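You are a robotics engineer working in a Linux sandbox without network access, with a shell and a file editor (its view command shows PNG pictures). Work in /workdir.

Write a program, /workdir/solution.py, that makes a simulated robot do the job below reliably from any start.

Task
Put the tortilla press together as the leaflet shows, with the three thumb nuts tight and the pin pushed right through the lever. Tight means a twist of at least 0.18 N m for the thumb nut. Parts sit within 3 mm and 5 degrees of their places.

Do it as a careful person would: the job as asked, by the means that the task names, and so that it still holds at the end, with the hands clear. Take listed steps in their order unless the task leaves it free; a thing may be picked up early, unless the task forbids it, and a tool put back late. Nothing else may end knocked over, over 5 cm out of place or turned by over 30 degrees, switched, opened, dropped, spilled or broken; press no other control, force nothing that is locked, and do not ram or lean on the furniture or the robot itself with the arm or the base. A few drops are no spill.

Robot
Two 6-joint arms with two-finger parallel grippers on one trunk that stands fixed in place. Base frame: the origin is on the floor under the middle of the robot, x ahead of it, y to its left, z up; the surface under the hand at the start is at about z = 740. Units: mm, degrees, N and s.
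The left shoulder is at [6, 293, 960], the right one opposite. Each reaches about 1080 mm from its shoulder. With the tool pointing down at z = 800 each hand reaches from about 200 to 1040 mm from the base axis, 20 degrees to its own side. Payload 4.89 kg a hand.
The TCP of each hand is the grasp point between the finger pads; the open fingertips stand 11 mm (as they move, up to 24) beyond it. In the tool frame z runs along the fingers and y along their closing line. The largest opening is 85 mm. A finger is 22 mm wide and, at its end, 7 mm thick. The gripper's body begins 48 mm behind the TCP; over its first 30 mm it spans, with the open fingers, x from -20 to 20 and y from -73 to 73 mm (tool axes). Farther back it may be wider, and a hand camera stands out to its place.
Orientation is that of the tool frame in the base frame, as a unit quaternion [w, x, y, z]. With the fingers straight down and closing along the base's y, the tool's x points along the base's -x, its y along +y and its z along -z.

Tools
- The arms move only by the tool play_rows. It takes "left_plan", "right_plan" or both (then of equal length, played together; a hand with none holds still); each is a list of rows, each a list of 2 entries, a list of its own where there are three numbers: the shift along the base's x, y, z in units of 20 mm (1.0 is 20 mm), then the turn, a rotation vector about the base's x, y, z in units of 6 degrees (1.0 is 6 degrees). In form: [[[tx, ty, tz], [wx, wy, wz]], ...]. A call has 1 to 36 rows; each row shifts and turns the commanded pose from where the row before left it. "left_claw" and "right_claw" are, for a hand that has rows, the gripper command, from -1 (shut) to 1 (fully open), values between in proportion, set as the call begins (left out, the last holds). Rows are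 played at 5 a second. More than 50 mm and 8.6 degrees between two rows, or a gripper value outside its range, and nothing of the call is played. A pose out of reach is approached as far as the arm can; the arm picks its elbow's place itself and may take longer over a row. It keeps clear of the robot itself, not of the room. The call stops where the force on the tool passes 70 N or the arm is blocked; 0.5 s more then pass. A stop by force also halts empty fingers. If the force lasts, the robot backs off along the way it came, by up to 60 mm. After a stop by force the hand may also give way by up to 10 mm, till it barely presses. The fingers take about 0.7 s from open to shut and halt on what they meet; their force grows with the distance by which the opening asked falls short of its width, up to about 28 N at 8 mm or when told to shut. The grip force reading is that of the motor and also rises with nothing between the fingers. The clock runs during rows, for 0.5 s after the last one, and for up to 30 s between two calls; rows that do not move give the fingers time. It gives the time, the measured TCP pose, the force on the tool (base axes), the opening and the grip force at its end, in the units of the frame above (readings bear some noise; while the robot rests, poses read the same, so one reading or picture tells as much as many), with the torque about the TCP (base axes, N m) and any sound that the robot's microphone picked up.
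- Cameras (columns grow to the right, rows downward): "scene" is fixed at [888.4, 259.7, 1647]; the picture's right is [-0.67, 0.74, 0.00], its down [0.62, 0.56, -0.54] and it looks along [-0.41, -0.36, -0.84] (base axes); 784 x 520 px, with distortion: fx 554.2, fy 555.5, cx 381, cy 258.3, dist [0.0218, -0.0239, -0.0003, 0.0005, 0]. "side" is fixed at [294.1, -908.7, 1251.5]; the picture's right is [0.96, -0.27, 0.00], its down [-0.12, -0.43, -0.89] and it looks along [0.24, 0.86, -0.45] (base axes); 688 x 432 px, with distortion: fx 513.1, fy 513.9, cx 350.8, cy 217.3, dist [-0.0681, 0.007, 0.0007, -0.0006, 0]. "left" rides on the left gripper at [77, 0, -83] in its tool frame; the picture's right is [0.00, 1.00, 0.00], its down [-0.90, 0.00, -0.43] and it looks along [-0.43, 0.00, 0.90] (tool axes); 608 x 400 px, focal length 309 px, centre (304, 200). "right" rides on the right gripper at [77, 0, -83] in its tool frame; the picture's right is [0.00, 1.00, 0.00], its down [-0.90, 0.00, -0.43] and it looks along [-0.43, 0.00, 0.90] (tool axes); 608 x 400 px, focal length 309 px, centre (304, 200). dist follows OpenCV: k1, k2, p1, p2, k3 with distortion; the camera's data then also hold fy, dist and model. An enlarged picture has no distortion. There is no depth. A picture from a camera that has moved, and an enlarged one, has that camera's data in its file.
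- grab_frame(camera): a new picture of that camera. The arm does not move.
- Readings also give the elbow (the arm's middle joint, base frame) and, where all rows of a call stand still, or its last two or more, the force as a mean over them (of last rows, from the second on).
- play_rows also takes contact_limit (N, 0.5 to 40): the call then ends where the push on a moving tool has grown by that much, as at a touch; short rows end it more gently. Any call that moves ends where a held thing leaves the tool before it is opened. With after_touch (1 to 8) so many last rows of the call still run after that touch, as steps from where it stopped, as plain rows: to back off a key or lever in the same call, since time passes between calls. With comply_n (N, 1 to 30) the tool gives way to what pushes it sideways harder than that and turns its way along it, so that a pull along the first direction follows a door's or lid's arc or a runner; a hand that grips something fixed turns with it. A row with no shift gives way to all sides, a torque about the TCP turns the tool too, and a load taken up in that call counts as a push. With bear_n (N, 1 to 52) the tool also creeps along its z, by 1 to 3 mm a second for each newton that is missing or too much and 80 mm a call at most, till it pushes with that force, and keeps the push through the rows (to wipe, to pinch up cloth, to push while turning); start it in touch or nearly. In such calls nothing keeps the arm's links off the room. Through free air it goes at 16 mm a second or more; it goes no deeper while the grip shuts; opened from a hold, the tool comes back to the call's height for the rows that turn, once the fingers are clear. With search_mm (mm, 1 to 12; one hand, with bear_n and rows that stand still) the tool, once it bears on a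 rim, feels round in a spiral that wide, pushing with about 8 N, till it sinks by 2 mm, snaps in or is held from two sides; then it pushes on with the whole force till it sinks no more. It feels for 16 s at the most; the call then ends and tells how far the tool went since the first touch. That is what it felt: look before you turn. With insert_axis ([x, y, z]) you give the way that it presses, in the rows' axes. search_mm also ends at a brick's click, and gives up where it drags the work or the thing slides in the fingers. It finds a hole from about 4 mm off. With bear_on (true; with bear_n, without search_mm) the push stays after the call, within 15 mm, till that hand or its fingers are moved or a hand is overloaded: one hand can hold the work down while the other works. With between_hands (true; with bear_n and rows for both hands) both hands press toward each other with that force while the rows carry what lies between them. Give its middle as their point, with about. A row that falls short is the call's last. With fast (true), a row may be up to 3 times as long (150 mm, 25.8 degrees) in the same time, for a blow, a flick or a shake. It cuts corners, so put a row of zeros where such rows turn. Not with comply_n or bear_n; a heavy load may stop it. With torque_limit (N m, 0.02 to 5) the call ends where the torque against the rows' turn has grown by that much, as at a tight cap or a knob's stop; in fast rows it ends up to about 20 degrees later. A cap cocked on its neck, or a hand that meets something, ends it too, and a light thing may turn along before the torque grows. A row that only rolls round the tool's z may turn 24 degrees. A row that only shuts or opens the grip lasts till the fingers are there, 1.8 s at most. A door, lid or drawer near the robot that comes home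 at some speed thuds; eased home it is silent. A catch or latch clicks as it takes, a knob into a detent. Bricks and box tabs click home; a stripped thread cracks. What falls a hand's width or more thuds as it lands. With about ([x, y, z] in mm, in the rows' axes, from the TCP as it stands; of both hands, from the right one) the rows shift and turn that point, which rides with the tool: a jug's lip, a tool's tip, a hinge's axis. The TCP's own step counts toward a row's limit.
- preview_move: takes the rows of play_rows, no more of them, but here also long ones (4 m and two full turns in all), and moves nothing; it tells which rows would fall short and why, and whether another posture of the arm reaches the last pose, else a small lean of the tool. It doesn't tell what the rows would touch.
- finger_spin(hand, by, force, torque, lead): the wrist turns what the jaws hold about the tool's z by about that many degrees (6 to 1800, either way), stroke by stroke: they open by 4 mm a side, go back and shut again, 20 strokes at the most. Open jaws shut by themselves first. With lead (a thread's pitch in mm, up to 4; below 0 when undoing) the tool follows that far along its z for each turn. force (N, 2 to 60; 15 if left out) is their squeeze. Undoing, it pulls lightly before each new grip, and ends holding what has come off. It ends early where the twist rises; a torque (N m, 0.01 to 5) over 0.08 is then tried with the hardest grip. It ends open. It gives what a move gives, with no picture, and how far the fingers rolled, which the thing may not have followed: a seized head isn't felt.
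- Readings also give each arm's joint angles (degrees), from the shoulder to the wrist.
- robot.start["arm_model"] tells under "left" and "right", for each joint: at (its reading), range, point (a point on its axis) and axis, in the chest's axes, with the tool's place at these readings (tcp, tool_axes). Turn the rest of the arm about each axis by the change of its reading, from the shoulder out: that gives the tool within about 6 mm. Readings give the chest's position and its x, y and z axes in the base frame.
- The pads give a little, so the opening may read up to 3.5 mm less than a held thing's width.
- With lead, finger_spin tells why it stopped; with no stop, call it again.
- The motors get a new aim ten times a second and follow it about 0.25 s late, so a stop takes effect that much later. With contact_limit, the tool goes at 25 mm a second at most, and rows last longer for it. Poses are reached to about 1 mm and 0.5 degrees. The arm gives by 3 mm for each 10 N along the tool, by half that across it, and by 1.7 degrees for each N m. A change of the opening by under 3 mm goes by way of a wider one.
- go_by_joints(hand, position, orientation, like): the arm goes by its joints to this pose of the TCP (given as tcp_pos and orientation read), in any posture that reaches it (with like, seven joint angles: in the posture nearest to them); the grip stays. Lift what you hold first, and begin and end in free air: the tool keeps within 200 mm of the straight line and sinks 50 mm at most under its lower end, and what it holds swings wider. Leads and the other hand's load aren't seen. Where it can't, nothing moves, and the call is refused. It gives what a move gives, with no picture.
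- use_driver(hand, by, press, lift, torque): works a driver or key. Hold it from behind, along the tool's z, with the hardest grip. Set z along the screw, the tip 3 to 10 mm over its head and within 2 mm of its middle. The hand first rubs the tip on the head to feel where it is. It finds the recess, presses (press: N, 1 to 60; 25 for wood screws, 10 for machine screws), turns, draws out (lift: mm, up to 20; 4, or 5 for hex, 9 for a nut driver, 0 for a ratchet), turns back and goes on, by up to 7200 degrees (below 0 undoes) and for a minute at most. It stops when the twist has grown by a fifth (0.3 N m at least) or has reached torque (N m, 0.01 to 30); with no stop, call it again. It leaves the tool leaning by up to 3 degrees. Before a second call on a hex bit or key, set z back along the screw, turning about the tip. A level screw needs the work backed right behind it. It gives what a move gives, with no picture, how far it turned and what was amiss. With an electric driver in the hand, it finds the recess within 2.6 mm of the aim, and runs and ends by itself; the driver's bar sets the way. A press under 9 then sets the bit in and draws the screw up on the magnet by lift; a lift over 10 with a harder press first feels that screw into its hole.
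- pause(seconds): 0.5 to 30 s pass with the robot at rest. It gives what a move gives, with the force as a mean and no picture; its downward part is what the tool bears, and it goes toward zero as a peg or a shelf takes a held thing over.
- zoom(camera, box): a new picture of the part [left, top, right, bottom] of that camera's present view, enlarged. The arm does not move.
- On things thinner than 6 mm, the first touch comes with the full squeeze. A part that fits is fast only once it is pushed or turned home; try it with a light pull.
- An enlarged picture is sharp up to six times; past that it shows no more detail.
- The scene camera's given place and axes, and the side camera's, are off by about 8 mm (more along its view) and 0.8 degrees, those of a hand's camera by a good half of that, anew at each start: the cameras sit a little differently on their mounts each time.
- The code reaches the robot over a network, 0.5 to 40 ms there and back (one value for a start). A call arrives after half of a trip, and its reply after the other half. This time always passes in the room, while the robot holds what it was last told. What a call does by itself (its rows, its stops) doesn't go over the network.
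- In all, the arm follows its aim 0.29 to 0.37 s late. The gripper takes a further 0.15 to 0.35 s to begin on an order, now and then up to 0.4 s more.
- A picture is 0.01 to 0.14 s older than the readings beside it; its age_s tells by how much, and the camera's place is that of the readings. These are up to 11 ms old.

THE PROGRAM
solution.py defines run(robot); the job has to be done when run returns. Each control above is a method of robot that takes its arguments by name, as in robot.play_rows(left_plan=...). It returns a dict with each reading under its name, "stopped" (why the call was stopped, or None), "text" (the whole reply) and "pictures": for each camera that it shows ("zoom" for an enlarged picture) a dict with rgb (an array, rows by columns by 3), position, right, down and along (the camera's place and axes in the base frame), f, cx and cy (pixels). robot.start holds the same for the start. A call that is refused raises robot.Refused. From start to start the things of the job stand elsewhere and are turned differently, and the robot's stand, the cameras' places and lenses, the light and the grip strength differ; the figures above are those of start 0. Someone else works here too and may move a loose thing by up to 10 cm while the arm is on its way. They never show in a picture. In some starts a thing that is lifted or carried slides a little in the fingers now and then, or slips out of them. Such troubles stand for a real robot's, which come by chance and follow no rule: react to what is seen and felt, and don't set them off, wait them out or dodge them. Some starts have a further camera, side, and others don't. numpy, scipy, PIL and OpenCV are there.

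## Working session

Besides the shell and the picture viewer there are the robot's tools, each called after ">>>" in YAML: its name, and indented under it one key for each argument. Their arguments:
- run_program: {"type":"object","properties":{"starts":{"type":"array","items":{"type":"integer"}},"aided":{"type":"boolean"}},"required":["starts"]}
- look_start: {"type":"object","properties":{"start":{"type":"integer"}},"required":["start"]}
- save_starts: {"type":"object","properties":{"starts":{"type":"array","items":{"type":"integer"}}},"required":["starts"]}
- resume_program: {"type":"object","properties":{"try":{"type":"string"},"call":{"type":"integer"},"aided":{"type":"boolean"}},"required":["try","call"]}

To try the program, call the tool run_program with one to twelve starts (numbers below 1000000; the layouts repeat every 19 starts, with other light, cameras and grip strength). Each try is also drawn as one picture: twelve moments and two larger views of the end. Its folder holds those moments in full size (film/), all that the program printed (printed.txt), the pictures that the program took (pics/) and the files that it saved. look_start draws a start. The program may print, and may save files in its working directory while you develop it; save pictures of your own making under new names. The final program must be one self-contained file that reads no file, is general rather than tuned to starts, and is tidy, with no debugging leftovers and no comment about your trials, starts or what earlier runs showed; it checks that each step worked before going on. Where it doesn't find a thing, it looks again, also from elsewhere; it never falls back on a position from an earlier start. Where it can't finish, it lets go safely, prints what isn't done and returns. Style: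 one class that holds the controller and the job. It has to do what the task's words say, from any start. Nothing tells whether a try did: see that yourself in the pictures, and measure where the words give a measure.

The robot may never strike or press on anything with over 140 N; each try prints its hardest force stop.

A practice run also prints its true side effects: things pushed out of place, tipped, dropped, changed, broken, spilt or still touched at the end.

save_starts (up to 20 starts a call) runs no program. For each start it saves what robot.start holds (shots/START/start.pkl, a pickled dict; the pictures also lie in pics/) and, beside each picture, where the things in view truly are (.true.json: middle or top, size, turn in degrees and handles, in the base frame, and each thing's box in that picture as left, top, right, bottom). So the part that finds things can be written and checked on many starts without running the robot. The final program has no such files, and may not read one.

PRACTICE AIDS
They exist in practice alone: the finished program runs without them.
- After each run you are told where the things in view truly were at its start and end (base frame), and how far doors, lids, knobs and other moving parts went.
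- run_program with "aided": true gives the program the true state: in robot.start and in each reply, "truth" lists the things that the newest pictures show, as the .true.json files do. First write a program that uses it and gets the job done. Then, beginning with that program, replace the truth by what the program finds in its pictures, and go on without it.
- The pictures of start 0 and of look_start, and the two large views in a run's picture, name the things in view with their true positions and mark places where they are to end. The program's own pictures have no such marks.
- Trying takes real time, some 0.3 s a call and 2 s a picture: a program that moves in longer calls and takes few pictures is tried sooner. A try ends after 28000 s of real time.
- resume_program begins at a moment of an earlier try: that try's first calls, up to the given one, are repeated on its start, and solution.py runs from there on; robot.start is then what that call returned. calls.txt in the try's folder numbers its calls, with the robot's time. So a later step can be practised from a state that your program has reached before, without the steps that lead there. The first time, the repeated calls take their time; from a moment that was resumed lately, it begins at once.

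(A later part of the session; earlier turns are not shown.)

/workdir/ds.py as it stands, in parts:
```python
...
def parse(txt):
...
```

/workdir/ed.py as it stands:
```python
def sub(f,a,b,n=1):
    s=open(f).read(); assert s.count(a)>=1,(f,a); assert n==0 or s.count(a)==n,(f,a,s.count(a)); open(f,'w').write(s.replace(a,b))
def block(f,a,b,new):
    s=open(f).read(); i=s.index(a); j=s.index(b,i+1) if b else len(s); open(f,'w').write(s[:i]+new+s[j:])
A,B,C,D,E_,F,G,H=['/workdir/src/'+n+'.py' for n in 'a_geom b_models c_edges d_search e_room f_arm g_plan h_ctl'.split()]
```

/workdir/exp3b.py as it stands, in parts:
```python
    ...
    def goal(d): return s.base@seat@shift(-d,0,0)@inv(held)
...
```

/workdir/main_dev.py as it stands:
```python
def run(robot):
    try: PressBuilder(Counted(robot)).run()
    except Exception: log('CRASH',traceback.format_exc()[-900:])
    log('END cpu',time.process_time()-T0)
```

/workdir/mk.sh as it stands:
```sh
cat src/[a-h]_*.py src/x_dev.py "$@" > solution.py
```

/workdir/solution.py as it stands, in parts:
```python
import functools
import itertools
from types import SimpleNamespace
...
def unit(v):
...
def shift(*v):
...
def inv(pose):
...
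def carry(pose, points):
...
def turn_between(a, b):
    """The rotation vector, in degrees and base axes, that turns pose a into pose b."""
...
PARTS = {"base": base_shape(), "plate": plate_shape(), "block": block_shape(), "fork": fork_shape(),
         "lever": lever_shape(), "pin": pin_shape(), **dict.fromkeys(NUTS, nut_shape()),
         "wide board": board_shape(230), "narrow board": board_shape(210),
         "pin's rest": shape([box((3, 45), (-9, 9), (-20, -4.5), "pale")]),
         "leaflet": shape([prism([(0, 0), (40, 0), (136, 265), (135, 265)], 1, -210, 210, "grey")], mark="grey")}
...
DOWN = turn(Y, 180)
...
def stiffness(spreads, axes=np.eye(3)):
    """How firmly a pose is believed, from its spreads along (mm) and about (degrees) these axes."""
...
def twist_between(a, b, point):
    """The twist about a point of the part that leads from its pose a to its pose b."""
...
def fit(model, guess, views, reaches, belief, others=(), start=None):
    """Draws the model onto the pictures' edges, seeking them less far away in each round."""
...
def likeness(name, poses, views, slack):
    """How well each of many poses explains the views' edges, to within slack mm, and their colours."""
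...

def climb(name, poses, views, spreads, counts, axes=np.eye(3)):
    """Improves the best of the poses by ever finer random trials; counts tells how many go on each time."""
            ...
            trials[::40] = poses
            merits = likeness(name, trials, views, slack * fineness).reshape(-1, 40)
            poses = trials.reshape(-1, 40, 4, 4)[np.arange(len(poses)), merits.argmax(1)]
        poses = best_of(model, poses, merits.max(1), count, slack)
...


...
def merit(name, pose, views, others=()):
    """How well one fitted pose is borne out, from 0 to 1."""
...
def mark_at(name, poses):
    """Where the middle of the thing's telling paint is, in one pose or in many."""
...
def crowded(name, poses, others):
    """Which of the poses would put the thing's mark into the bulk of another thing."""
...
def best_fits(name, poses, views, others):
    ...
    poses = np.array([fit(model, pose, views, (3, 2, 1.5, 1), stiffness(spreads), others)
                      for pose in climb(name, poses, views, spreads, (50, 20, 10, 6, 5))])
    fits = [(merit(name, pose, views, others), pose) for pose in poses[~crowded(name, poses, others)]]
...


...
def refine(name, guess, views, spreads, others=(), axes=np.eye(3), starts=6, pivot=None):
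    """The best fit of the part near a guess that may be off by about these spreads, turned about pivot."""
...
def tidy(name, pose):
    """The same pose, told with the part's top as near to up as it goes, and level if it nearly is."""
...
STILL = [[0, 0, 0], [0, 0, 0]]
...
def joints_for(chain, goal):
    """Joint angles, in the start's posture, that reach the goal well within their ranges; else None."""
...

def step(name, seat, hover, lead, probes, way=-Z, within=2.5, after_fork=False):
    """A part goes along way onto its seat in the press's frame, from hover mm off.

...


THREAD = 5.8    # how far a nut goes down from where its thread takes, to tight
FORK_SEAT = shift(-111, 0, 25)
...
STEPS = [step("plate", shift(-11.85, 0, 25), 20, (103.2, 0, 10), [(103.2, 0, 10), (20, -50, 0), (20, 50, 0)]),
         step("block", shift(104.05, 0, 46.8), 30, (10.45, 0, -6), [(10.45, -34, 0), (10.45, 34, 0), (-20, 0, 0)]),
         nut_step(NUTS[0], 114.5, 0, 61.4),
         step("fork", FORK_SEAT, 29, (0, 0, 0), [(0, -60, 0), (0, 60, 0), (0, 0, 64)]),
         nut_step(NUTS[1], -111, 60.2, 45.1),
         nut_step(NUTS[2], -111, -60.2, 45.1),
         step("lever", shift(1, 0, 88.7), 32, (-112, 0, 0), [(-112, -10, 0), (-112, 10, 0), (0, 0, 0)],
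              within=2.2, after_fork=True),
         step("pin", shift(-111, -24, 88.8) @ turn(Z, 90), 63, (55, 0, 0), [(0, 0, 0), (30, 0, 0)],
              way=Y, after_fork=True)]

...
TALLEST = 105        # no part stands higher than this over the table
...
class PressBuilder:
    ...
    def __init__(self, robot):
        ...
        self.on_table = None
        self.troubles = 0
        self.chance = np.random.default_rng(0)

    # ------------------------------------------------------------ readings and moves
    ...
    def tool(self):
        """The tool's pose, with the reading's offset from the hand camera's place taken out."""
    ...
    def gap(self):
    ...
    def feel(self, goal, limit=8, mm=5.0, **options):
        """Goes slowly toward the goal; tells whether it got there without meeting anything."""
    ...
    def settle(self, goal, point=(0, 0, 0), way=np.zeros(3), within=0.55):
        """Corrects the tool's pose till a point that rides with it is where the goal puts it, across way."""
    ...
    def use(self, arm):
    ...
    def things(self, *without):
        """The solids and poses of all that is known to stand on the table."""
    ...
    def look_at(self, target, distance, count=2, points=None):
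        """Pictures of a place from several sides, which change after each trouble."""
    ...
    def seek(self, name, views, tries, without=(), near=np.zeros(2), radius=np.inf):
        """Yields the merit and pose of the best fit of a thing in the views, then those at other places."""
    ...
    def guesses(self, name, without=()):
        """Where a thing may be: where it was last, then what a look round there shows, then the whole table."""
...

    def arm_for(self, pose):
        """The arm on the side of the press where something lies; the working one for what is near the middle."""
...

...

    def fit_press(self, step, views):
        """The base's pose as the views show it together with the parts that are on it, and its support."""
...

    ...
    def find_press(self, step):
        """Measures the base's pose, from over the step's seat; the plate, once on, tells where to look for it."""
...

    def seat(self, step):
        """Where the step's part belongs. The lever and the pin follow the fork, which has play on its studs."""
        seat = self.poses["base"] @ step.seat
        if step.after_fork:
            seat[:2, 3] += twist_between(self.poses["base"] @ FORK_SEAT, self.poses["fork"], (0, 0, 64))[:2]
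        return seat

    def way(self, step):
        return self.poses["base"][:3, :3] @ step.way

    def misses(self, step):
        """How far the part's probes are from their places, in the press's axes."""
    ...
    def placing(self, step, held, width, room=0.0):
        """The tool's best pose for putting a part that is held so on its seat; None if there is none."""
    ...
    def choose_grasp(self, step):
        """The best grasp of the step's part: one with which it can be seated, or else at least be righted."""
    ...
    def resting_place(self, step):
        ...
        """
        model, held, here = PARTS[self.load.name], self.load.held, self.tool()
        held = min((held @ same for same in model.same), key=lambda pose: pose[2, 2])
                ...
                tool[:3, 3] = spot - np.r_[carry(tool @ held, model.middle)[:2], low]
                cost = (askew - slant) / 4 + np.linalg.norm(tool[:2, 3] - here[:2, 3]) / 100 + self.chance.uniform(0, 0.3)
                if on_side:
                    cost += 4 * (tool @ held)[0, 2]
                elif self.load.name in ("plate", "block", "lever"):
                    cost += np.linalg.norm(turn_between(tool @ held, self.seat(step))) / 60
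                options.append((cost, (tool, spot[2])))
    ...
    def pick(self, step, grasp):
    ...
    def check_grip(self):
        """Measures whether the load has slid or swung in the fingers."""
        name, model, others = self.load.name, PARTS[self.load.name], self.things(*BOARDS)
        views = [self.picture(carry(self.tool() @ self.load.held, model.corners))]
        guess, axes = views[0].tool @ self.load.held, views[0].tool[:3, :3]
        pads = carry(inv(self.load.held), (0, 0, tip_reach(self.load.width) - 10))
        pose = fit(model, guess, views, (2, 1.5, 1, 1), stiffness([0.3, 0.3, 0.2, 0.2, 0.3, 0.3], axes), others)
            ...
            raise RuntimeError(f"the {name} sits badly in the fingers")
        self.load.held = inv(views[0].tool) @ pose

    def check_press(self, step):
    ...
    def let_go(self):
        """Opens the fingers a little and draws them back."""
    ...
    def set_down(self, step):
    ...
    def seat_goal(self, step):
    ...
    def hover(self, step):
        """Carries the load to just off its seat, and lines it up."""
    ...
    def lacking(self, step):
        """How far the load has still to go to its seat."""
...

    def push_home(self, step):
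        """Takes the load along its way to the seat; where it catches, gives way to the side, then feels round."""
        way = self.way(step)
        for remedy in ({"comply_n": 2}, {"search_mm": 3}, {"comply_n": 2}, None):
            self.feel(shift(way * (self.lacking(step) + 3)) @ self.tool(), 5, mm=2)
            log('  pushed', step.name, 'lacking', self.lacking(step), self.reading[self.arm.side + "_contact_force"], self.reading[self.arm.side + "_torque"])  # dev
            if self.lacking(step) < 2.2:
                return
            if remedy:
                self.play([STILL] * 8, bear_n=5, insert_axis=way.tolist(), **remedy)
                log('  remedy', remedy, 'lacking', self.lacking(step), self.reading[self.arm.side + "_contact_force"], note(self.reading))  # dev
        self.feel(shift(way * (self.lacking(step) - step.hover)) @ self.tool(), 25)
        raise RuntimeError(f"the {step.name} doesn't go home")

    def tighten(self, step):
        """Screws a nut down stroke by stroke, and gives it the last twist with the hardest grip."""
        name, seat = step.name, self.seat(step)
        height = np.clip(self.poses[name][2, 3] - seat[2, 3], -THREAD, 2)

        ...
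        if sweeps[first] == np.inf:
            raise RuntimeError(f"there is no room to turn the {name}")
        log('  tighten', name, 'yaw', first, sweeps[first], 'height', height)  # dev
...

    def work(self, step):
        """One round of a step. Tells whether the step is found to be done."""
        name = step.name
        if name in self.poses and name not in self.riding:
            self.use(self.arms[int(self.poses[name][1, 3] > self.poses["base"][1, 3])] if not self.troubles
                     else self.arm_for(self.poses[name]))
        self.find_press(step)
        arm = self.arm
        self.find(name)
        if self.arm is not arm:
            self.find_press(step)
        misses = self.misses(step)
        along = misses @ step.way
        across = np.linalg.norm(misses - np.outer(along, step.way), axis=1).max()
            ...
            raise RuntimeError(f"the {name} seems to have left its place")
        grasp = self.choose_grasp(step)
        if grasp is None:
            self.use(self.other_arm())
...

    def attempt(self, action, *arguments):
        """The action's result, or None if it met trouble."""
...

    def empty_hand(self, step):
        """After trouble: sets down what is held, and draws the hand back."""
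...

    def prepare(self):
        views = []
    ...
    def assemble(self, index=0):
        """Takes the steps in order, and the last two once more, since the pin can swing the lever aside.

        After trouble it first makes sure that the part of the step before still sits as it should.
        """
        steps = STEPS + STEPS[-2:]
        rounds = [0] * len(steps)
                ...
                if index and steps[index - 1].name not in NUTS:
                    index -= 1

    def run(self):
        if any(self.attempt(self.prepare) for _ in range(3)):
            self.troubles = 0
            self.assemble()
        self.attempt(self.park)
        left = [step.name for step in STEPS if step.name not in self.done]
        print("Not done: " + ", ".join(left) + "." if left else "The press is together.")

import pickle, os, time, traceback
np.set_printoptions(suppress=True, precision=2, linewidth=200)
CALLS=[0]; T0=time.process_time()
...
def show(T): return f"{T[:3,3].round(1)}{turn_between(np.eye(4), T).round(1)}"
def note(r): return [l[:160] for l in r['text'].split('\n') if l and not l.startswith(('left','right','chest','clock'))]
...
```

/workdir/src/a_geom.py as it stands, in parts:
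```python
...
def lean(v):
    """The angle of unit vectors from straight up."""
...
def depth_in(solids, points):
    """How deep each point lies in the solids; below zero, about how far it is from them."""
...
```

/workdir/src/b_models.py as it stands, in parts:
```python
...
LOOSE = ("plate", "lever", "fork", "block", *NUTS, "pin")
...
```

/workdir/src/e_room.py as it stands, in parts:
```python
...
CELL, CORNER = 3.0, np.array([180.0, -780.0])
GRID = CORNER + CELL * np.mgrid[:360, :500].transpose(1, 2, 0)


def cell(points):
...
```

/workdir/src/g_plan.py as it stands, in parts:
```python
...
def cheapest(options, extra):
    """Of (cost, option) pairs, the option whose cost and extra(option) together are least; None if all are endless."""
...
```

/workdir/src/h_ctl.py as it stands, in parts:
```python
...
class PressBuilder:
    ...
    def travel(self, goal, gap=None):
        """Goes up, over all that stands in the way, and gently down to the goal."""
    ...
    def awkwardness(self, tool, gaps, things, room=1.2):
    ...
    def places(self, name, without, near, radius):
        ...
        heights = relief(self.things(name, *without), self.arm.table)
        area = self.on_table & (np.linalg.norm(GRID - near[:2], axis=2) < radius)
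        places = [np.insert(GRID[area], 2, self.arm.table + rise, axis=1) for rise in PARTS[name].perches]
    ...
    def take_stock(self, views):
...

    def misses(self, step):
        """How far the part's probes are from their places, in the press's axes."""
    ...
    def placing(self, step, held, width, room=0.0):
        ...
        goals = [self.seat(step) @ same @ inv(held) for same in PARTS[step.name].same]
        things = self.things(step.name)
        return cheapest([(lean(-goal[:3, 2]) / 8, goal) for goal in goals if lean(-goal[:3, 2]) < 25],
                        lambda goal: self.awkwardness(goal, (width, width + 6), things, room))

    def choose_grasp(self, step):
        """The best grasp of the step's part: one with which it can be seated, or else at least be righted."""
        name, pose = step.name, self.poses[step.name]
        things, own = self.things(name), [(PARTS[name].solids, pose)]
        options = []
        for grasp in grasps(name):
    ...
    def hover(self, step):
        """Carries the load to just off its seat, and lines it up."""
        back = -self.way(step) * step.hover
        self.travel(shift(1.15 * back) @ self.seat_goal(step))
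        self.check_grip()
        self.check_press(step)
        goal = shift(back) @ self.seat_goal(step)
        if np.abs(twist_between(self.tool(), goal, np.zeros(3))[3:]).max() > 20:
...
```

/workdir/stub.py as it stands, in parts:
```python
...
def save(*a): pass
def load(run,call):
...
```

```bash
cd /workdir && cat > e2.py <<'E'
from ed import *
sub(A,'import functools\n','import collections\nimport functools\n')
# search
sub(D,'def climb(name, poses, views, spreads, counts, axes=np.eye(3)):','def climb(name, poses, views, spreads, counts, axes=np.eye(3), others=()):')
sub(D,'''            merits = likeness(name, trials, views, slack * fineness).reshape(-1, 40)
''','''            merits = (likeness(name, trials, views, slack * fineness) * ~crowded(name, trials, others)).reshape(-1, 40)
''')
sub(D,'climb(name, poses, views, spreads, (50, 20, 10, 6, 5))','climb(name, poses, views, spreads, (50, 20, 10, 6, 5), others=others)')
# plan
block(G,'def step(','THREAD =','''def step(name, seat, hover, lead, probes, way=-Z, within=2.5, follows=(0, 0, 0)):
    """A part goes along way onto its seat in the press's frame, from hover mm off.

    lead is its point that has to meet first; it is seated when its probes are within so many mm.
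    The fork has play on its studs; follows tells by what share of that the seat moves along each axis.
    """
    return SimpleNamespace(name=name, seat=seat, hover=hover, lead=np.array(lead, float), probes=probes,
                           way=way, within=within, follows=follows)


''')
sub(G,'within=2.2, after_fork=True','within=2.0, follows=(0.5, 1, 0)')
sub(G,'way=Y, after_fork=True','way=Y, within=1.8, follows=(1, 1, 0)')
block(H,'    def seat(self','    def way(','''    def seat(self, step):
        """Where the step's part belongs."""
        base = self.poses["base"]
        if not any(step.follows):
            return base @ step.seat
        play = twist_between(FORK_SEAT, inv(base) @ self.poses["fork"], (0, 0, 64))[:3]
        return base @ shift(play * step.follows) @ step.seat

''')
# arms
sub(H,'''        self.troubles = 0
        self.chance''','''        self.troubles = 0
        self.balks = collections.Counter()      # how often each arm could not do as it should with each part
        self.chance''')
block(H,'    def arm_for(','    def fit_press','''    def arm_for(self, step, pose):
        """The arm for a part that lies so: best one on its side that reaches its seat too, and hasn't balked at it."""
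        def beyond(arm, place):
            over = shift(place[:2, 3], arm.table + 150) @ DOWN
            return arm.sign * place[1, 3] < -300 or joints_for(arm.chain, over) is None

        def cost(arm):
            across = arm.sign * (self.poses["base"][1, 3] - pose[1, 3])
            return (across + 200 * (arm is not self.arm) + 400 * self.balks[step.name, arm.side]
                    + 2000 * beyond(arm, self.seat(step)) + 8000 * beyond(arm, pose))

        return min(self.arms, key=cost)

    def find(self, step):
        """Measures the pose of the step's part from close by."""
        name, model = step.name, PARTS[step.name]
        others = self.things(name, "pin's rest")
        for guess in self.guesses(name):
            self.use(self.arm_for(step, guess))
            views = self.look_at(carry(guess, model.middle), 250, points=carry(guess, model.corners))
            borne_out = functools.partial(support, model, views=views, others=others)
            tilt = 150 / model.size
            spreads = [3, 3, 3, tilt + 1, tilt + 1, 2 * tilt + 1]
            pose = refine(name, guess, views, spreads, others)
            fits = [pose, *(refine(name, pose @ twin, views, spreads, others) for twin in model.twins)]
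            if name == "pin" and name in self.riding:
                fits += [fit(model, self.seat(step) @ shift(-back, 0, 0), views, (2, 1.5, 1), stiffness([1] * 6), others)
                         for back in np.arange(0, 40, 1.5)]
            if max(map(borne_out, fits)) < 0.62:
                fits += [other for _, other in self.seek(name, views, 1, near=mark_at(name, guess), radius=50)]
            pose = max(fits, key=borne_out)
            log('  find', name, show(pose), [round(float(borne_out(T)), 2) for T in (pose, *fits[:2])], 'merit', merit(name, pose, views, others), 'off', np.linalg.norm(carry(pose, model.middle) - carry(guess, model.middle)))  # dev
            save(name, views, [(model, pose)])  # dev
            if borne_out(pose) > 0.55 and not crowded(name, pose[None], others)[0]:
                self.poses[name] = tidy(name, pose)
                return
        raise RuntimeError(f"the {name} can't be found")

''')
sub(H,'''                cost = (askew - slant) / 4 + np.linalg.norm(tool[:2, 3] - here[:2, 3]) / 100 + self.chance.uniform(0, 0.3)
''','''                route = np.linalg.norm(spot - here[:3, 3]) + 2 * np.linalg.norm(spot - seat[:3, 3])
                cost = (askew - slant) / 4 + route / 200 + self.chance.uniform(0, 0.3)
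''')
sub(H,'model, held, here = PARTS[self.load.name], self.load.held, self.tool()','model, held, here, seat = PARTS[self.load.name], self.load.held, self.tool(), self.seat(step)')
sub(H,'turn_between(tool @ held, self.seat(step))','turn_between(tool @ held, seat)')
# grip
sub(H,'''        """Measures whether the load has slid or swung in the fingers."""
''','''        """Measures whether the load has slid or swung in the fingers.

        One picture tells little of the distance, so that is set to suit a slide straight down.
        """
''')
sub(H,'''        self.load.held = inv(views[0].tool) @ pose
''','''        ray, slide = unit(carry(pose, pads) - views[0].pose[:3, 3]), carry(pose, pads) - carry(guess, pads)
        farther = np.clip(-slide[:2] @ ray[:2] / (ray[:2] @ ray[:2] + 0.03), -2.5, 2.5)
        log('  slide', slide, slide + farther * ray, 'turn', turn_between(guess, pose) @ axes)  # dev
        self.load.held = inv(views[0].tool) @ shift(farther * ray) @ pose
''')
block(H,'    def push_home','    def tighten','''    def push_home(self, step):
        """Takes the load along its way to the seat. Where it catches, a part that goes down feels round for its
        hole; the pin, which could shove the press away, only gives way to the side."""
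        way, sideways = self.way(step), step.name == "pin"
        remedy = {"comply_n": 1} if sideways else {"search_mm": 3, "bear_n": 5, "insert_axis": way.tolist()}
        for attempt in range(5 if sideways else 3):
            if attempt:
                self.play([STILL] * 8, **remedy)
                log('  remedy', 'lacking', self.lacking(step), self.reading[self.arm.side + "_contact_force"], note(self.reading)[:1])  # dev
            self.feel(shift(way * (self.lacking(step) + 3)) @ self.tool(), 5, mm=2)
            log('  pushed', step.name, 'lacking', self.lacking(step), self.reading[self.arm.side + "_contact_force"], self.reading[self.arm.side + "_torque"])  # dev
            if self.lacking(step) < 4:
                return
        if not sideways or self.lacking(step) > step.hover / 2:
            self.feel(shift(way * (self.lacking(step) - step.hover)) @ self.tool(), 14)
            raise RuntimeError(f"the {step.name} doesn't go home")

''')
sub(H,'''            raise RuntimeError(f"there is no room to turn the {name}")''','''            self.balks[name, self.arm.side] += 1
            raise RuntimeError(f"there is no room to turn the {name}")''')
block(H,'    def work(','        misses = self.misses(step)\n        along','''    def work(self, step):
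        """One round of a step. Tells whether the step is found to be done."""
        name = step.name
        if name in self.poses:
            self.use(self.arm_for(step, self.poses[name]))
        self.find_press(step)
        arm = self.arm
        self.find(step)
        if self.arm is not arm:
            self.find_press(step)
''')
block(H,'        grasp = self.choose_grasp(step)\n','    def attempt','''        self.fetch(step, across, along)
        return False

    def fetch(self, step, across, along):
        """Takes the step's part, which is this far from its seat, there; or sets it down better for the next grip."""
        name, grasp = step.name, self.choose_grasp(step)
        if grasp is None:
            self.balks[name, self.arm.side] += 1
            raise RuntimeError(f"the {name} can't be gripped where it lies")
        self.pick(step, grasp)
        if name in ("plate", "lever") and across < 10 and np.abs(along).max() < 2.5:
            self.settle(self.seat_goal(step), way=Z, within=0.4)
        elif name != "pin" or across > 12 or along.mean() < 8 - step.hover:
            if not self.feel(shift(0, 0, 20) @ self.tool(), 9 if name == "plate" else 6):
                self.let_go()
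                raise RuntimeError(f"the {name} doesn't come free")
            self.check_grip()
            if self.placing(step, self.load.held, grasp.width) is None:
                self.balks[name, self.arm.side] += 1
                self.set_down(step)
                return
            self.hover(step)
        self.push_home(step)
        self.let_go()
        self.poses[name] = self.seat(step)
        self.riding.add(name)

''')
block(H,'    def empty_hand','    def prepare','''    def lower_load(self):
        self.feel(shift(0, 0, -200) @ self.tool(), 5)
        self.let_go()

    def empty_hand(self, step):
        """After trouble: sets down what is held, opens the fingers and draws the hand back."""
        for action in (self.check_grip, functools.partial(self.set_down, step), self.lower_load):
            if self.load:
                self.attempt(action)
        self.play([STILL] * 3, max(self.gap(), 30) + 6)
        if self.tool()[2, 3] < self.arm.table + TALLEST + 30:
            self.feel(self.tool() @ shift(0, 0, -40), 25)

''')
sub(H,'''        After trouble it first makes sure that the part of the step before still sits as it should.
''','''        After trouble it first makes sure that the part of the step before still sits as it should.
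        Gives the steps that are left.
''')
block(H,'                    index -= 1\n',None,'''                    index -= 1
        return steps[index:]

    def run(self):
        left = STEPS
        if any(self.attempt(self.prepare) for _ in range(3)):
            self.troubles = 0
            left = self.assemble()
        self.attempt(self.park)
        names = ", ".join(dict.fromkeys(step.name for step in left))
        print(f"Not done, or not made sure of: {names}." if left else "The press is together.")
''')
E
python3 e2.py && sh mk.sh main_dev.py && python3 -c "import ast;ast.parse(open('solution.py').read())" && sed -i 's/vars(s).update(pickle.load(open(glob.glob(f.\/workdir\/runs\/{run}\*\/state_{call}.pkl.)\[0\],.rb.))); return s/s.balks=collections.Counter(); &/' stub.py && cat > t21.py <<'E'
exec(open('stub.py').read())
s=load('025_start49',406)
for st in STEPS:
    for arm in s.arms:
        s.arm=arm; print(st.name,arm.side,s.poses[st.name][:3,3],'->',s.arm_for(st,s.poses[st.name]).side, s.seat(st)[:3,3])
# reach map
for arm in s.arms[:1]:
    for y in range(-600,301,100): print(y,[x for x in range(200,1000,20) if joints_for(arm.chain,shift(x,y,890)@DOWN) is not None][::1][0::1][-1:], [x for x in range(200,1000,20) if joints_for(arm.chain,shift(x,y,890)@DOWN) is not None][:1])
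E
python3 t21.py
```

```text
plate right [712.61  61.29 764.65] -> right [712.86  61.07 765.29]
plate left [712.61  61.29 764.65] -> left [712.86  61.07 765.29]
block right [597.77  53.27 787.76] -> right [597.26  52.8  787.1 ]
block left [597.77  53.27 787.76] -> left [597.26  52.8  787.1 ]
first nut right [586.39  52.45 801.83] -> right [586.84  52.06 807.5 ]
first nut left [586.39  52.45 801.83] -> left [586.84  52.06 807.5 ]
fork right [812.34  68.03 765.96] -> left [811.76  68.14 765.28]
fork left [812.34  68.03 765.96] -> left [811.76  68.14 765.28]
second nut right [814.77   7.3  786.11] -> right [816.05   8.1  791.18]
second nut left [814.77   7.3  786.11] -> left [816.05   8.1  791.18]
third nut right [ 491.54 -169.3   759.41] -> left [807.47 128.19 791.17]
third nut left [ 491.54 -169.3   759.41] -> left [807.47 128.19 791.17]
lever right [ 655.24 -265.44  760.77] -> right [700.34  60.03 828.99]
lever left [ 655.24 -265.44  760.77] -> right [700.34  60.03 828.99]
pin right [1250.95  680.36  778.17] -> left [810.63  91.97 829.08]
pin left [1250.95  680.36  778.17] -> left [810.63  91.97 829.08]
-600 [920] [200]
-500 [940] [200]
-400 [940] [200]
-300 [940] [200]
-200 [920] [200]
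-100 [880] [200]
0 [840] [200]
100 [780] [200]
200 [700] [200]
300 [580] [200]
```

```bash
cd /workdir && grep -E "seek pin|seek .* nut" runs/025_start49/log.txt | head; cat > t23.py <<'E'
exec(open('stub.py').read())
ims=[]
for d in sorted(glob.glob('runs/025*')):
    run=os.path.basename(d); states=sorted(int(f.split('_')[-1][:-4]) for f in glob.glob(d+'/state_*'))
    s=load(run,states[0]); g=GRID[s.on_table]; print(run,g.min(0),g.max(0),s.poses.get('pin',np.eye(4))[:3,3],[n for n in LOOSE if n not in s.poses])
E
python3 t23.py; python3 - <<'E'
import glob,json
import numpy as np
P=[]
for f in glob.glob('/workdir/shots/*/pics/*scene.true.json')[:40]:
    d=json.load(open(f))
    d=d if isinstance(d,list) else d.get('things',d)
    if not P: print(str(d)[:600])
    P.append(d)
print(len(P))
E
```

```text
[46]   seek first nut [(0.61, [598.0, -118.0, 760.0], 2), (0.61, [598.0, -118.0, 761.0], 4)]
[46]   seek second nut [(0.58, [663.0, -215.0, 760.0], 6), (0.58, [663.0, -215.0, 760.0], 8)]
[46]   seek third nut [(0.51, [492.0, -169.0, 759.0], 3), (0.5, [491.0, -169.0, 760.0], 4)]
[46]   seek pin [(0.27, [1270.0, 686.0, 777.0], 19), (0.0, [1243.0, 710.0, 777.0], 16)]
025_start39 [ 300. -612.] [1257.  717.] [ 542.93 -270.5   764.71] []
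025_start41 [ 453. -561.] [1257.  705.] [ 687.1  -224.95  766.38] ['third nut']
025_start42 [ 453. -561.] [1257.  711.] [ 689.48 -201.32  768.19] []
025_start45 [ 303. -612.] [1257.  717.] [ 540.13 -249.14  769.65] []
025_start49 [ 453. -510.] [1257.  717.] [1250.95  680.36  778.17] []
025_start51 [ 402. -561.] [1248.  717.] [ 627.77 -206.81  770.4 ] []
025_start53 [ 402. -663.] [1257.  621.] [ 652.9  -313.3   767.76] []
025_start57 [ 351. -612.] [1257.  717.] [ 592.24 -244.03  767.62] []
025_start62 [ 450. -660.] [1257.  603.] [ 688.8  -301.25  768.5 ] []
025_start63 [ 402. -612.] [1257.  705.] [ 655.75 -245.33  768.36] []
[{'name': 'tortilla press base', 'centre': [688.0, 38.0, 773.0], 'size': [170.0, 265.0, 67.0], 'yaw': -87.0, 'tilt': 0, 'foot_top_z': [740.0, 807.0], 'box': [374, 205, 549, 312]}, {'name': 'pressing plate', 'centre': [604.0, 270.0, 774.0], 'size': [152.0, 187.0, 53.0], 'yaw': -90.0, 'tilt': 0, 'foot_top_z': [748.0, 801.0], 'box': [398, 145, 507, 208]}, {'name': 'hinge block', 'centre': [766.0, 270.0, 754.0], 'size': [96.0, 55.0, 12.0], 'yaw': -90.0, 'tilt': 0, 'foot_top_z': [748.0, 760.0], 'box': [514, 175, 551, 213]}, {'name': 'lever fork', 'centre': [785.0, -200.0, 788.0], 'size': [152.0, 34
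19
```

```bash
cd /workdir && cat > e3.py <<'E'
from ed import *
sub(E_,'''transpose(1, 2, 0)
''','''transpose(1, 2, 0)
IN_REACH = np.hypot(GRID[..., 0], np.abs(GRID[..., 1]) - 293) < 970
''')
sub(H,'area = self.on_table & (','area = self.on_table & IN_REACH & (')
sub(H,'''        things = self.things(step.name)
        return cheapest([(lean(-goal[:3, 2]) / 8, goal) for goal in goals if lean(-goal[:3, 2]) < 25],
                        lambda goal: self.awkwardness(goal, (width, width + 6), things, room))
''','''        things = self.things(step.name)

        def extra(goal):
            if joints_for(self.arm.chain, self.backed(step, goal, 1.2)) is None:
                return np.inf
            return self.awkwardness(goal, (width, width + 6), things, room)

        return cheapest([(lean(-goal[:3, 2]) / 8, goal) for goal in goals if lean(-goal[:3, 2]) < 25], extra)
''')
sub(H,'''    def misses(self''','''    def backed(self, step, pose, share=1.0):
        """A pose at the seat, taken back along the step's way to where the part hovers."""
        return shift(-share * step.hover * self.way(step)) @ pose

    def misses(self''')
sub(H,'''        back = -self.way(step) * step.hover
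        self.travel(shift(1.15 * back) @ self.seat_goal(step))
''','''        self.travel(self.backed(step, self.seat_goal(step), 1.15))
''')
sub(H,'goal = shift(back) @ self.seat_goal(step)','goal = self.backed(step, self.seat_goal(step))')
sub(H,'''            return (across + 200 * (arm is not self.arm) + 400 * self.balks[step.name, arm.side]
                    + 2000 * beyond(arm, self.seat(step)) + 8000 * beyond(arm, pose))
''','''            short = any(beyond(arm, self.backed(step, self.seat(step), share)) for share in (0, 1.4))
            return (across + 200 * (arm is not self.arm) + 400 * self.balks[step.name, arm.side]
                    + 2000 * short + 8000 * beyond(arm, pose))
''')
E
python3 e3.py && sh mk.sh main_dev.py && cat > t24.py <<'E'
exec(open('stub.py').read())
for run in sys.argv[1:]:
    d=glob.glob(f'runs/{run}*')[0]; P=pics(run)
    states=sorted(int(f.split('_')[-1][:-4]) for f in glob.glob(d+'/state_*')); s=load(run,states[0]); old=dict(s.poses)
    vs=[]
    for c,f in P.items():
        if c<=states[0] and 'zoom' not in f:
            s.arm=s.arms['left' in f]; v=viewat(s,f)
            vs.append(v)
    print(len(vs),[os.path.basename(f) for c,f in P.items() if c<=states[0]])
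    s.poses={'base':old['base']}; t=time.time(); s.take_stock(vs); print(time.time()-t)
E
python3 t24.py 025_start49 > t24a.out 2>&1 & cd /workdir; sleep 2; python3 t24.py 025_start41 > t24b.out 2>&1; wait; cut -c1-200 t24a.out t24b.out
```

```text
14 ['004_right.json', '006_right.json', '008_right.json', '011_right.json', '013_right.json', '016_zoom.json', '018_zoom.json', '021_right.json', '023_zoom.json', '026_right.json', '028_zoom.json', '0
  leaflet 0.48 [865.1  30.2 741. ][-0.   0.   0.9]
  seek wide board [(0.52, [650.0, -178.0, 745.0], 0), (0.45, [602.0, -181.0, 745.0], 0)]
  seek narrow board [(0.52, [649.0, -169.0, 745.0], 0), (0.41, [599.0, -171.0, 745.0], 0)]
  seek wide board [(0.52, [650.0, -178.0, 745.0], 0), (0.45, [602.0, -181.0, 745.0], 0)]
  seek narrow board [(0.52, [650.0, 321.0, 745.0], 0), (0.44, [605.0, 321.0, 745.0], 0)]
  seek plate [(0.62, [604.0, 321.0, 776.0], 0), (0.61, [603.0, 320.0, 779.0], 1)]
  seek lever [(0.47, [656.0, -266.0, 760.0], 4), (0.44, [651.0, -265.0, 761.0], 3)]
  seek fork [(0.57, [762.0, -147.0, 791.0], 2), (0.55, [763.0, -149.0, 789.0], 1)]
  seek block [(0.68, [766.0, 321.0, 757.0], 1), (0.67, [767.0, 322.0, 755.0], 1)]
  seek first nut [(0.59, [664.0, -216.0, 759.0], 2), (0.58, [664.0, -216.0, 760.0], 10)]
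  seek second nut [(0.56, [599.0, -118.0, 760.0], 5), (0.55, [599.0, -118.0, 760.0], 3)]
  seek third nut [(0.52, [491.0, -170.0, 760.0], 3), (0.52, [491.0, -169.0, 760.0], 2)]
  seek pin [(0.38, [687.0, -138.0, 768.0], 4), (0.37, [684.0, -137.0, 771.0], 9)]
40.4138457775116
15 ['004_right.json', '006_right.json', '008_right.json', '011_right.json', '013_right.json', '016_zoom.json', '018_zoom.json', '021_right.json', '023_zoom.json', '026_right.json', '028_zoom.json', '0
  leaflet 0.51 [891.8 -28.3 741.3][ 0.  -0.   7.9]
  seek wide board [(0.61, [649.0, -246.0, 745.0], 0), (0.45, [598.0, -250.0, 745.0], 0)]
  seek narrow board [(0.56, [648.0, -236.0, 745.0], 0), (0.41, [605.0, -239.0, 745.0], 0)]
  seek wide board [(0.61, [649.0, -246.0, 745.0], 0), (0.45, [598.0, -250.0, 745.0], 0)]
  seek narrow board [(0.52, [652.0, 271.0, 745.0], 0), (0.45, [606.0, 271.0, 745.0], 0)]
  seek plate [(0.64, [605.0, 271.0, 775.0], 1), (0.6, [604.0, 270.0, 778.0], 1)]
  seek lever [(0.72, [657.0, -334.0, 760.0], 1), (0.72, [657.0, -334.0, 761.0], 2)]
  seek fork [(0.71, [784.0, -200.0, 789.0], 0), (0.68, [785.0, -200.0, 788.0], 1)]
  seek block [(0.63, [767.0, 271.0, 757.0], 0), (0.63, [766.0, 271.0, 756.0], 6)]
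  seek first nut [(0.71, [555.0, -258.0, 759.0], 3), (0.71, [555.0, -258.0, 759.0], 2)]
  seek second nut [(0.7, [516.0, -151.0, 758.0], 1), (0.69, [516.0, -152.0, 758.0], 1)]
  seek third nut [(0.45, [553.0, -255.0, 768.0], 173), (0.44, [553.0, -254.0, 768.0], 175)]
  seek pin [(0.46, [683.0, -203.0, 771.0], 5), (0.46, [684.0, -203.0, 770.0], 4)]
37.00408744812012
```

```bash
cd /workdir && cat > e4.py <<'E'
from ed import *
block(D,'def crowded','def best_fits','''def crowded(name, poses, others):
    """Which of the poses would put the thing's mark into the bulk of another thing, or next to one of its kind."""
    result = np.zeros(len(poses), bool)
    for solids, at in others:
        bulk, margin = [s for s in solids if s.paint != "steel"], 10 if solids is PARTS[name].solids else 1.5
        result |= depth_in(bulk, carry(inv(at), mark_at(name, poses))) > -margin
    return result


''')
E
python3 e4.py && sh mk.sh main_dev.py && python3 t24.py 025_start41 | cut -c1-200 | tail -5; grep -o '"name": "thumb nut[^}]*' shots/3/pics/*scene.true.json | cut -c1-170; grep -o '"name": "[a-z ]*pin[^}]*' shots/11/pics/*scene.true.json | cut -c1-170
```

```text
  seek first nut [(0.71, [555.0, -258.0, 759.0], 3), (0.71, [555.0, -258.0, 759.0], 2)]
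  seek second nut [(0.7, [516.0, -151.0, 758.0], 1), (0.69, [516.0, -152.0, 758.0], 1)]
  seek third nut [(0.47, [470.0, -224.0, 755.0], 92), (0.47, [471.0, -224.0, 755.0], 92)]
  seek pin [(0.47, [681.0, -206.0, 773.0], 15), (0.47, [683.0, -203.0, 770.0], 2)]
35.71949028968811
"name": "thumb nut", "centre": [517.0, -152.0, 756.0], "size": [28.0, 28.0, 17.0], "yaw": 111.0, "tilt": 0, "foot_top_z": [748.0, 765.0], "box": [315, 292, 333, 310]
"name": "thumb nut", "centre": [557.0, -258.0, 756.0], "size": [28.0, 28.0, 17.0], "yaw": 122.0, "tilt": 0, "foot_top_z": [748.0, 765.0], "box": [306, 349, 327, 370]
"name": "thumb nut", "centre": [472.0, -224.0, 754.0], "size": [28.0, 28.0, 17.0], "yaw": 89.0, "tilt": 90, "foot_top_z": [736.0, 771.0], "box": [265, 317, 282, 338]
"name": "lever pin", "centre": [688.0, -140.0, 766.0], "size": [19.0, 19.0, 78.0], "yaw": -177.0, "tilt": 90, "foot_top_z": [754.0, 777.0], "box": [452, 228, 488, 252]
```

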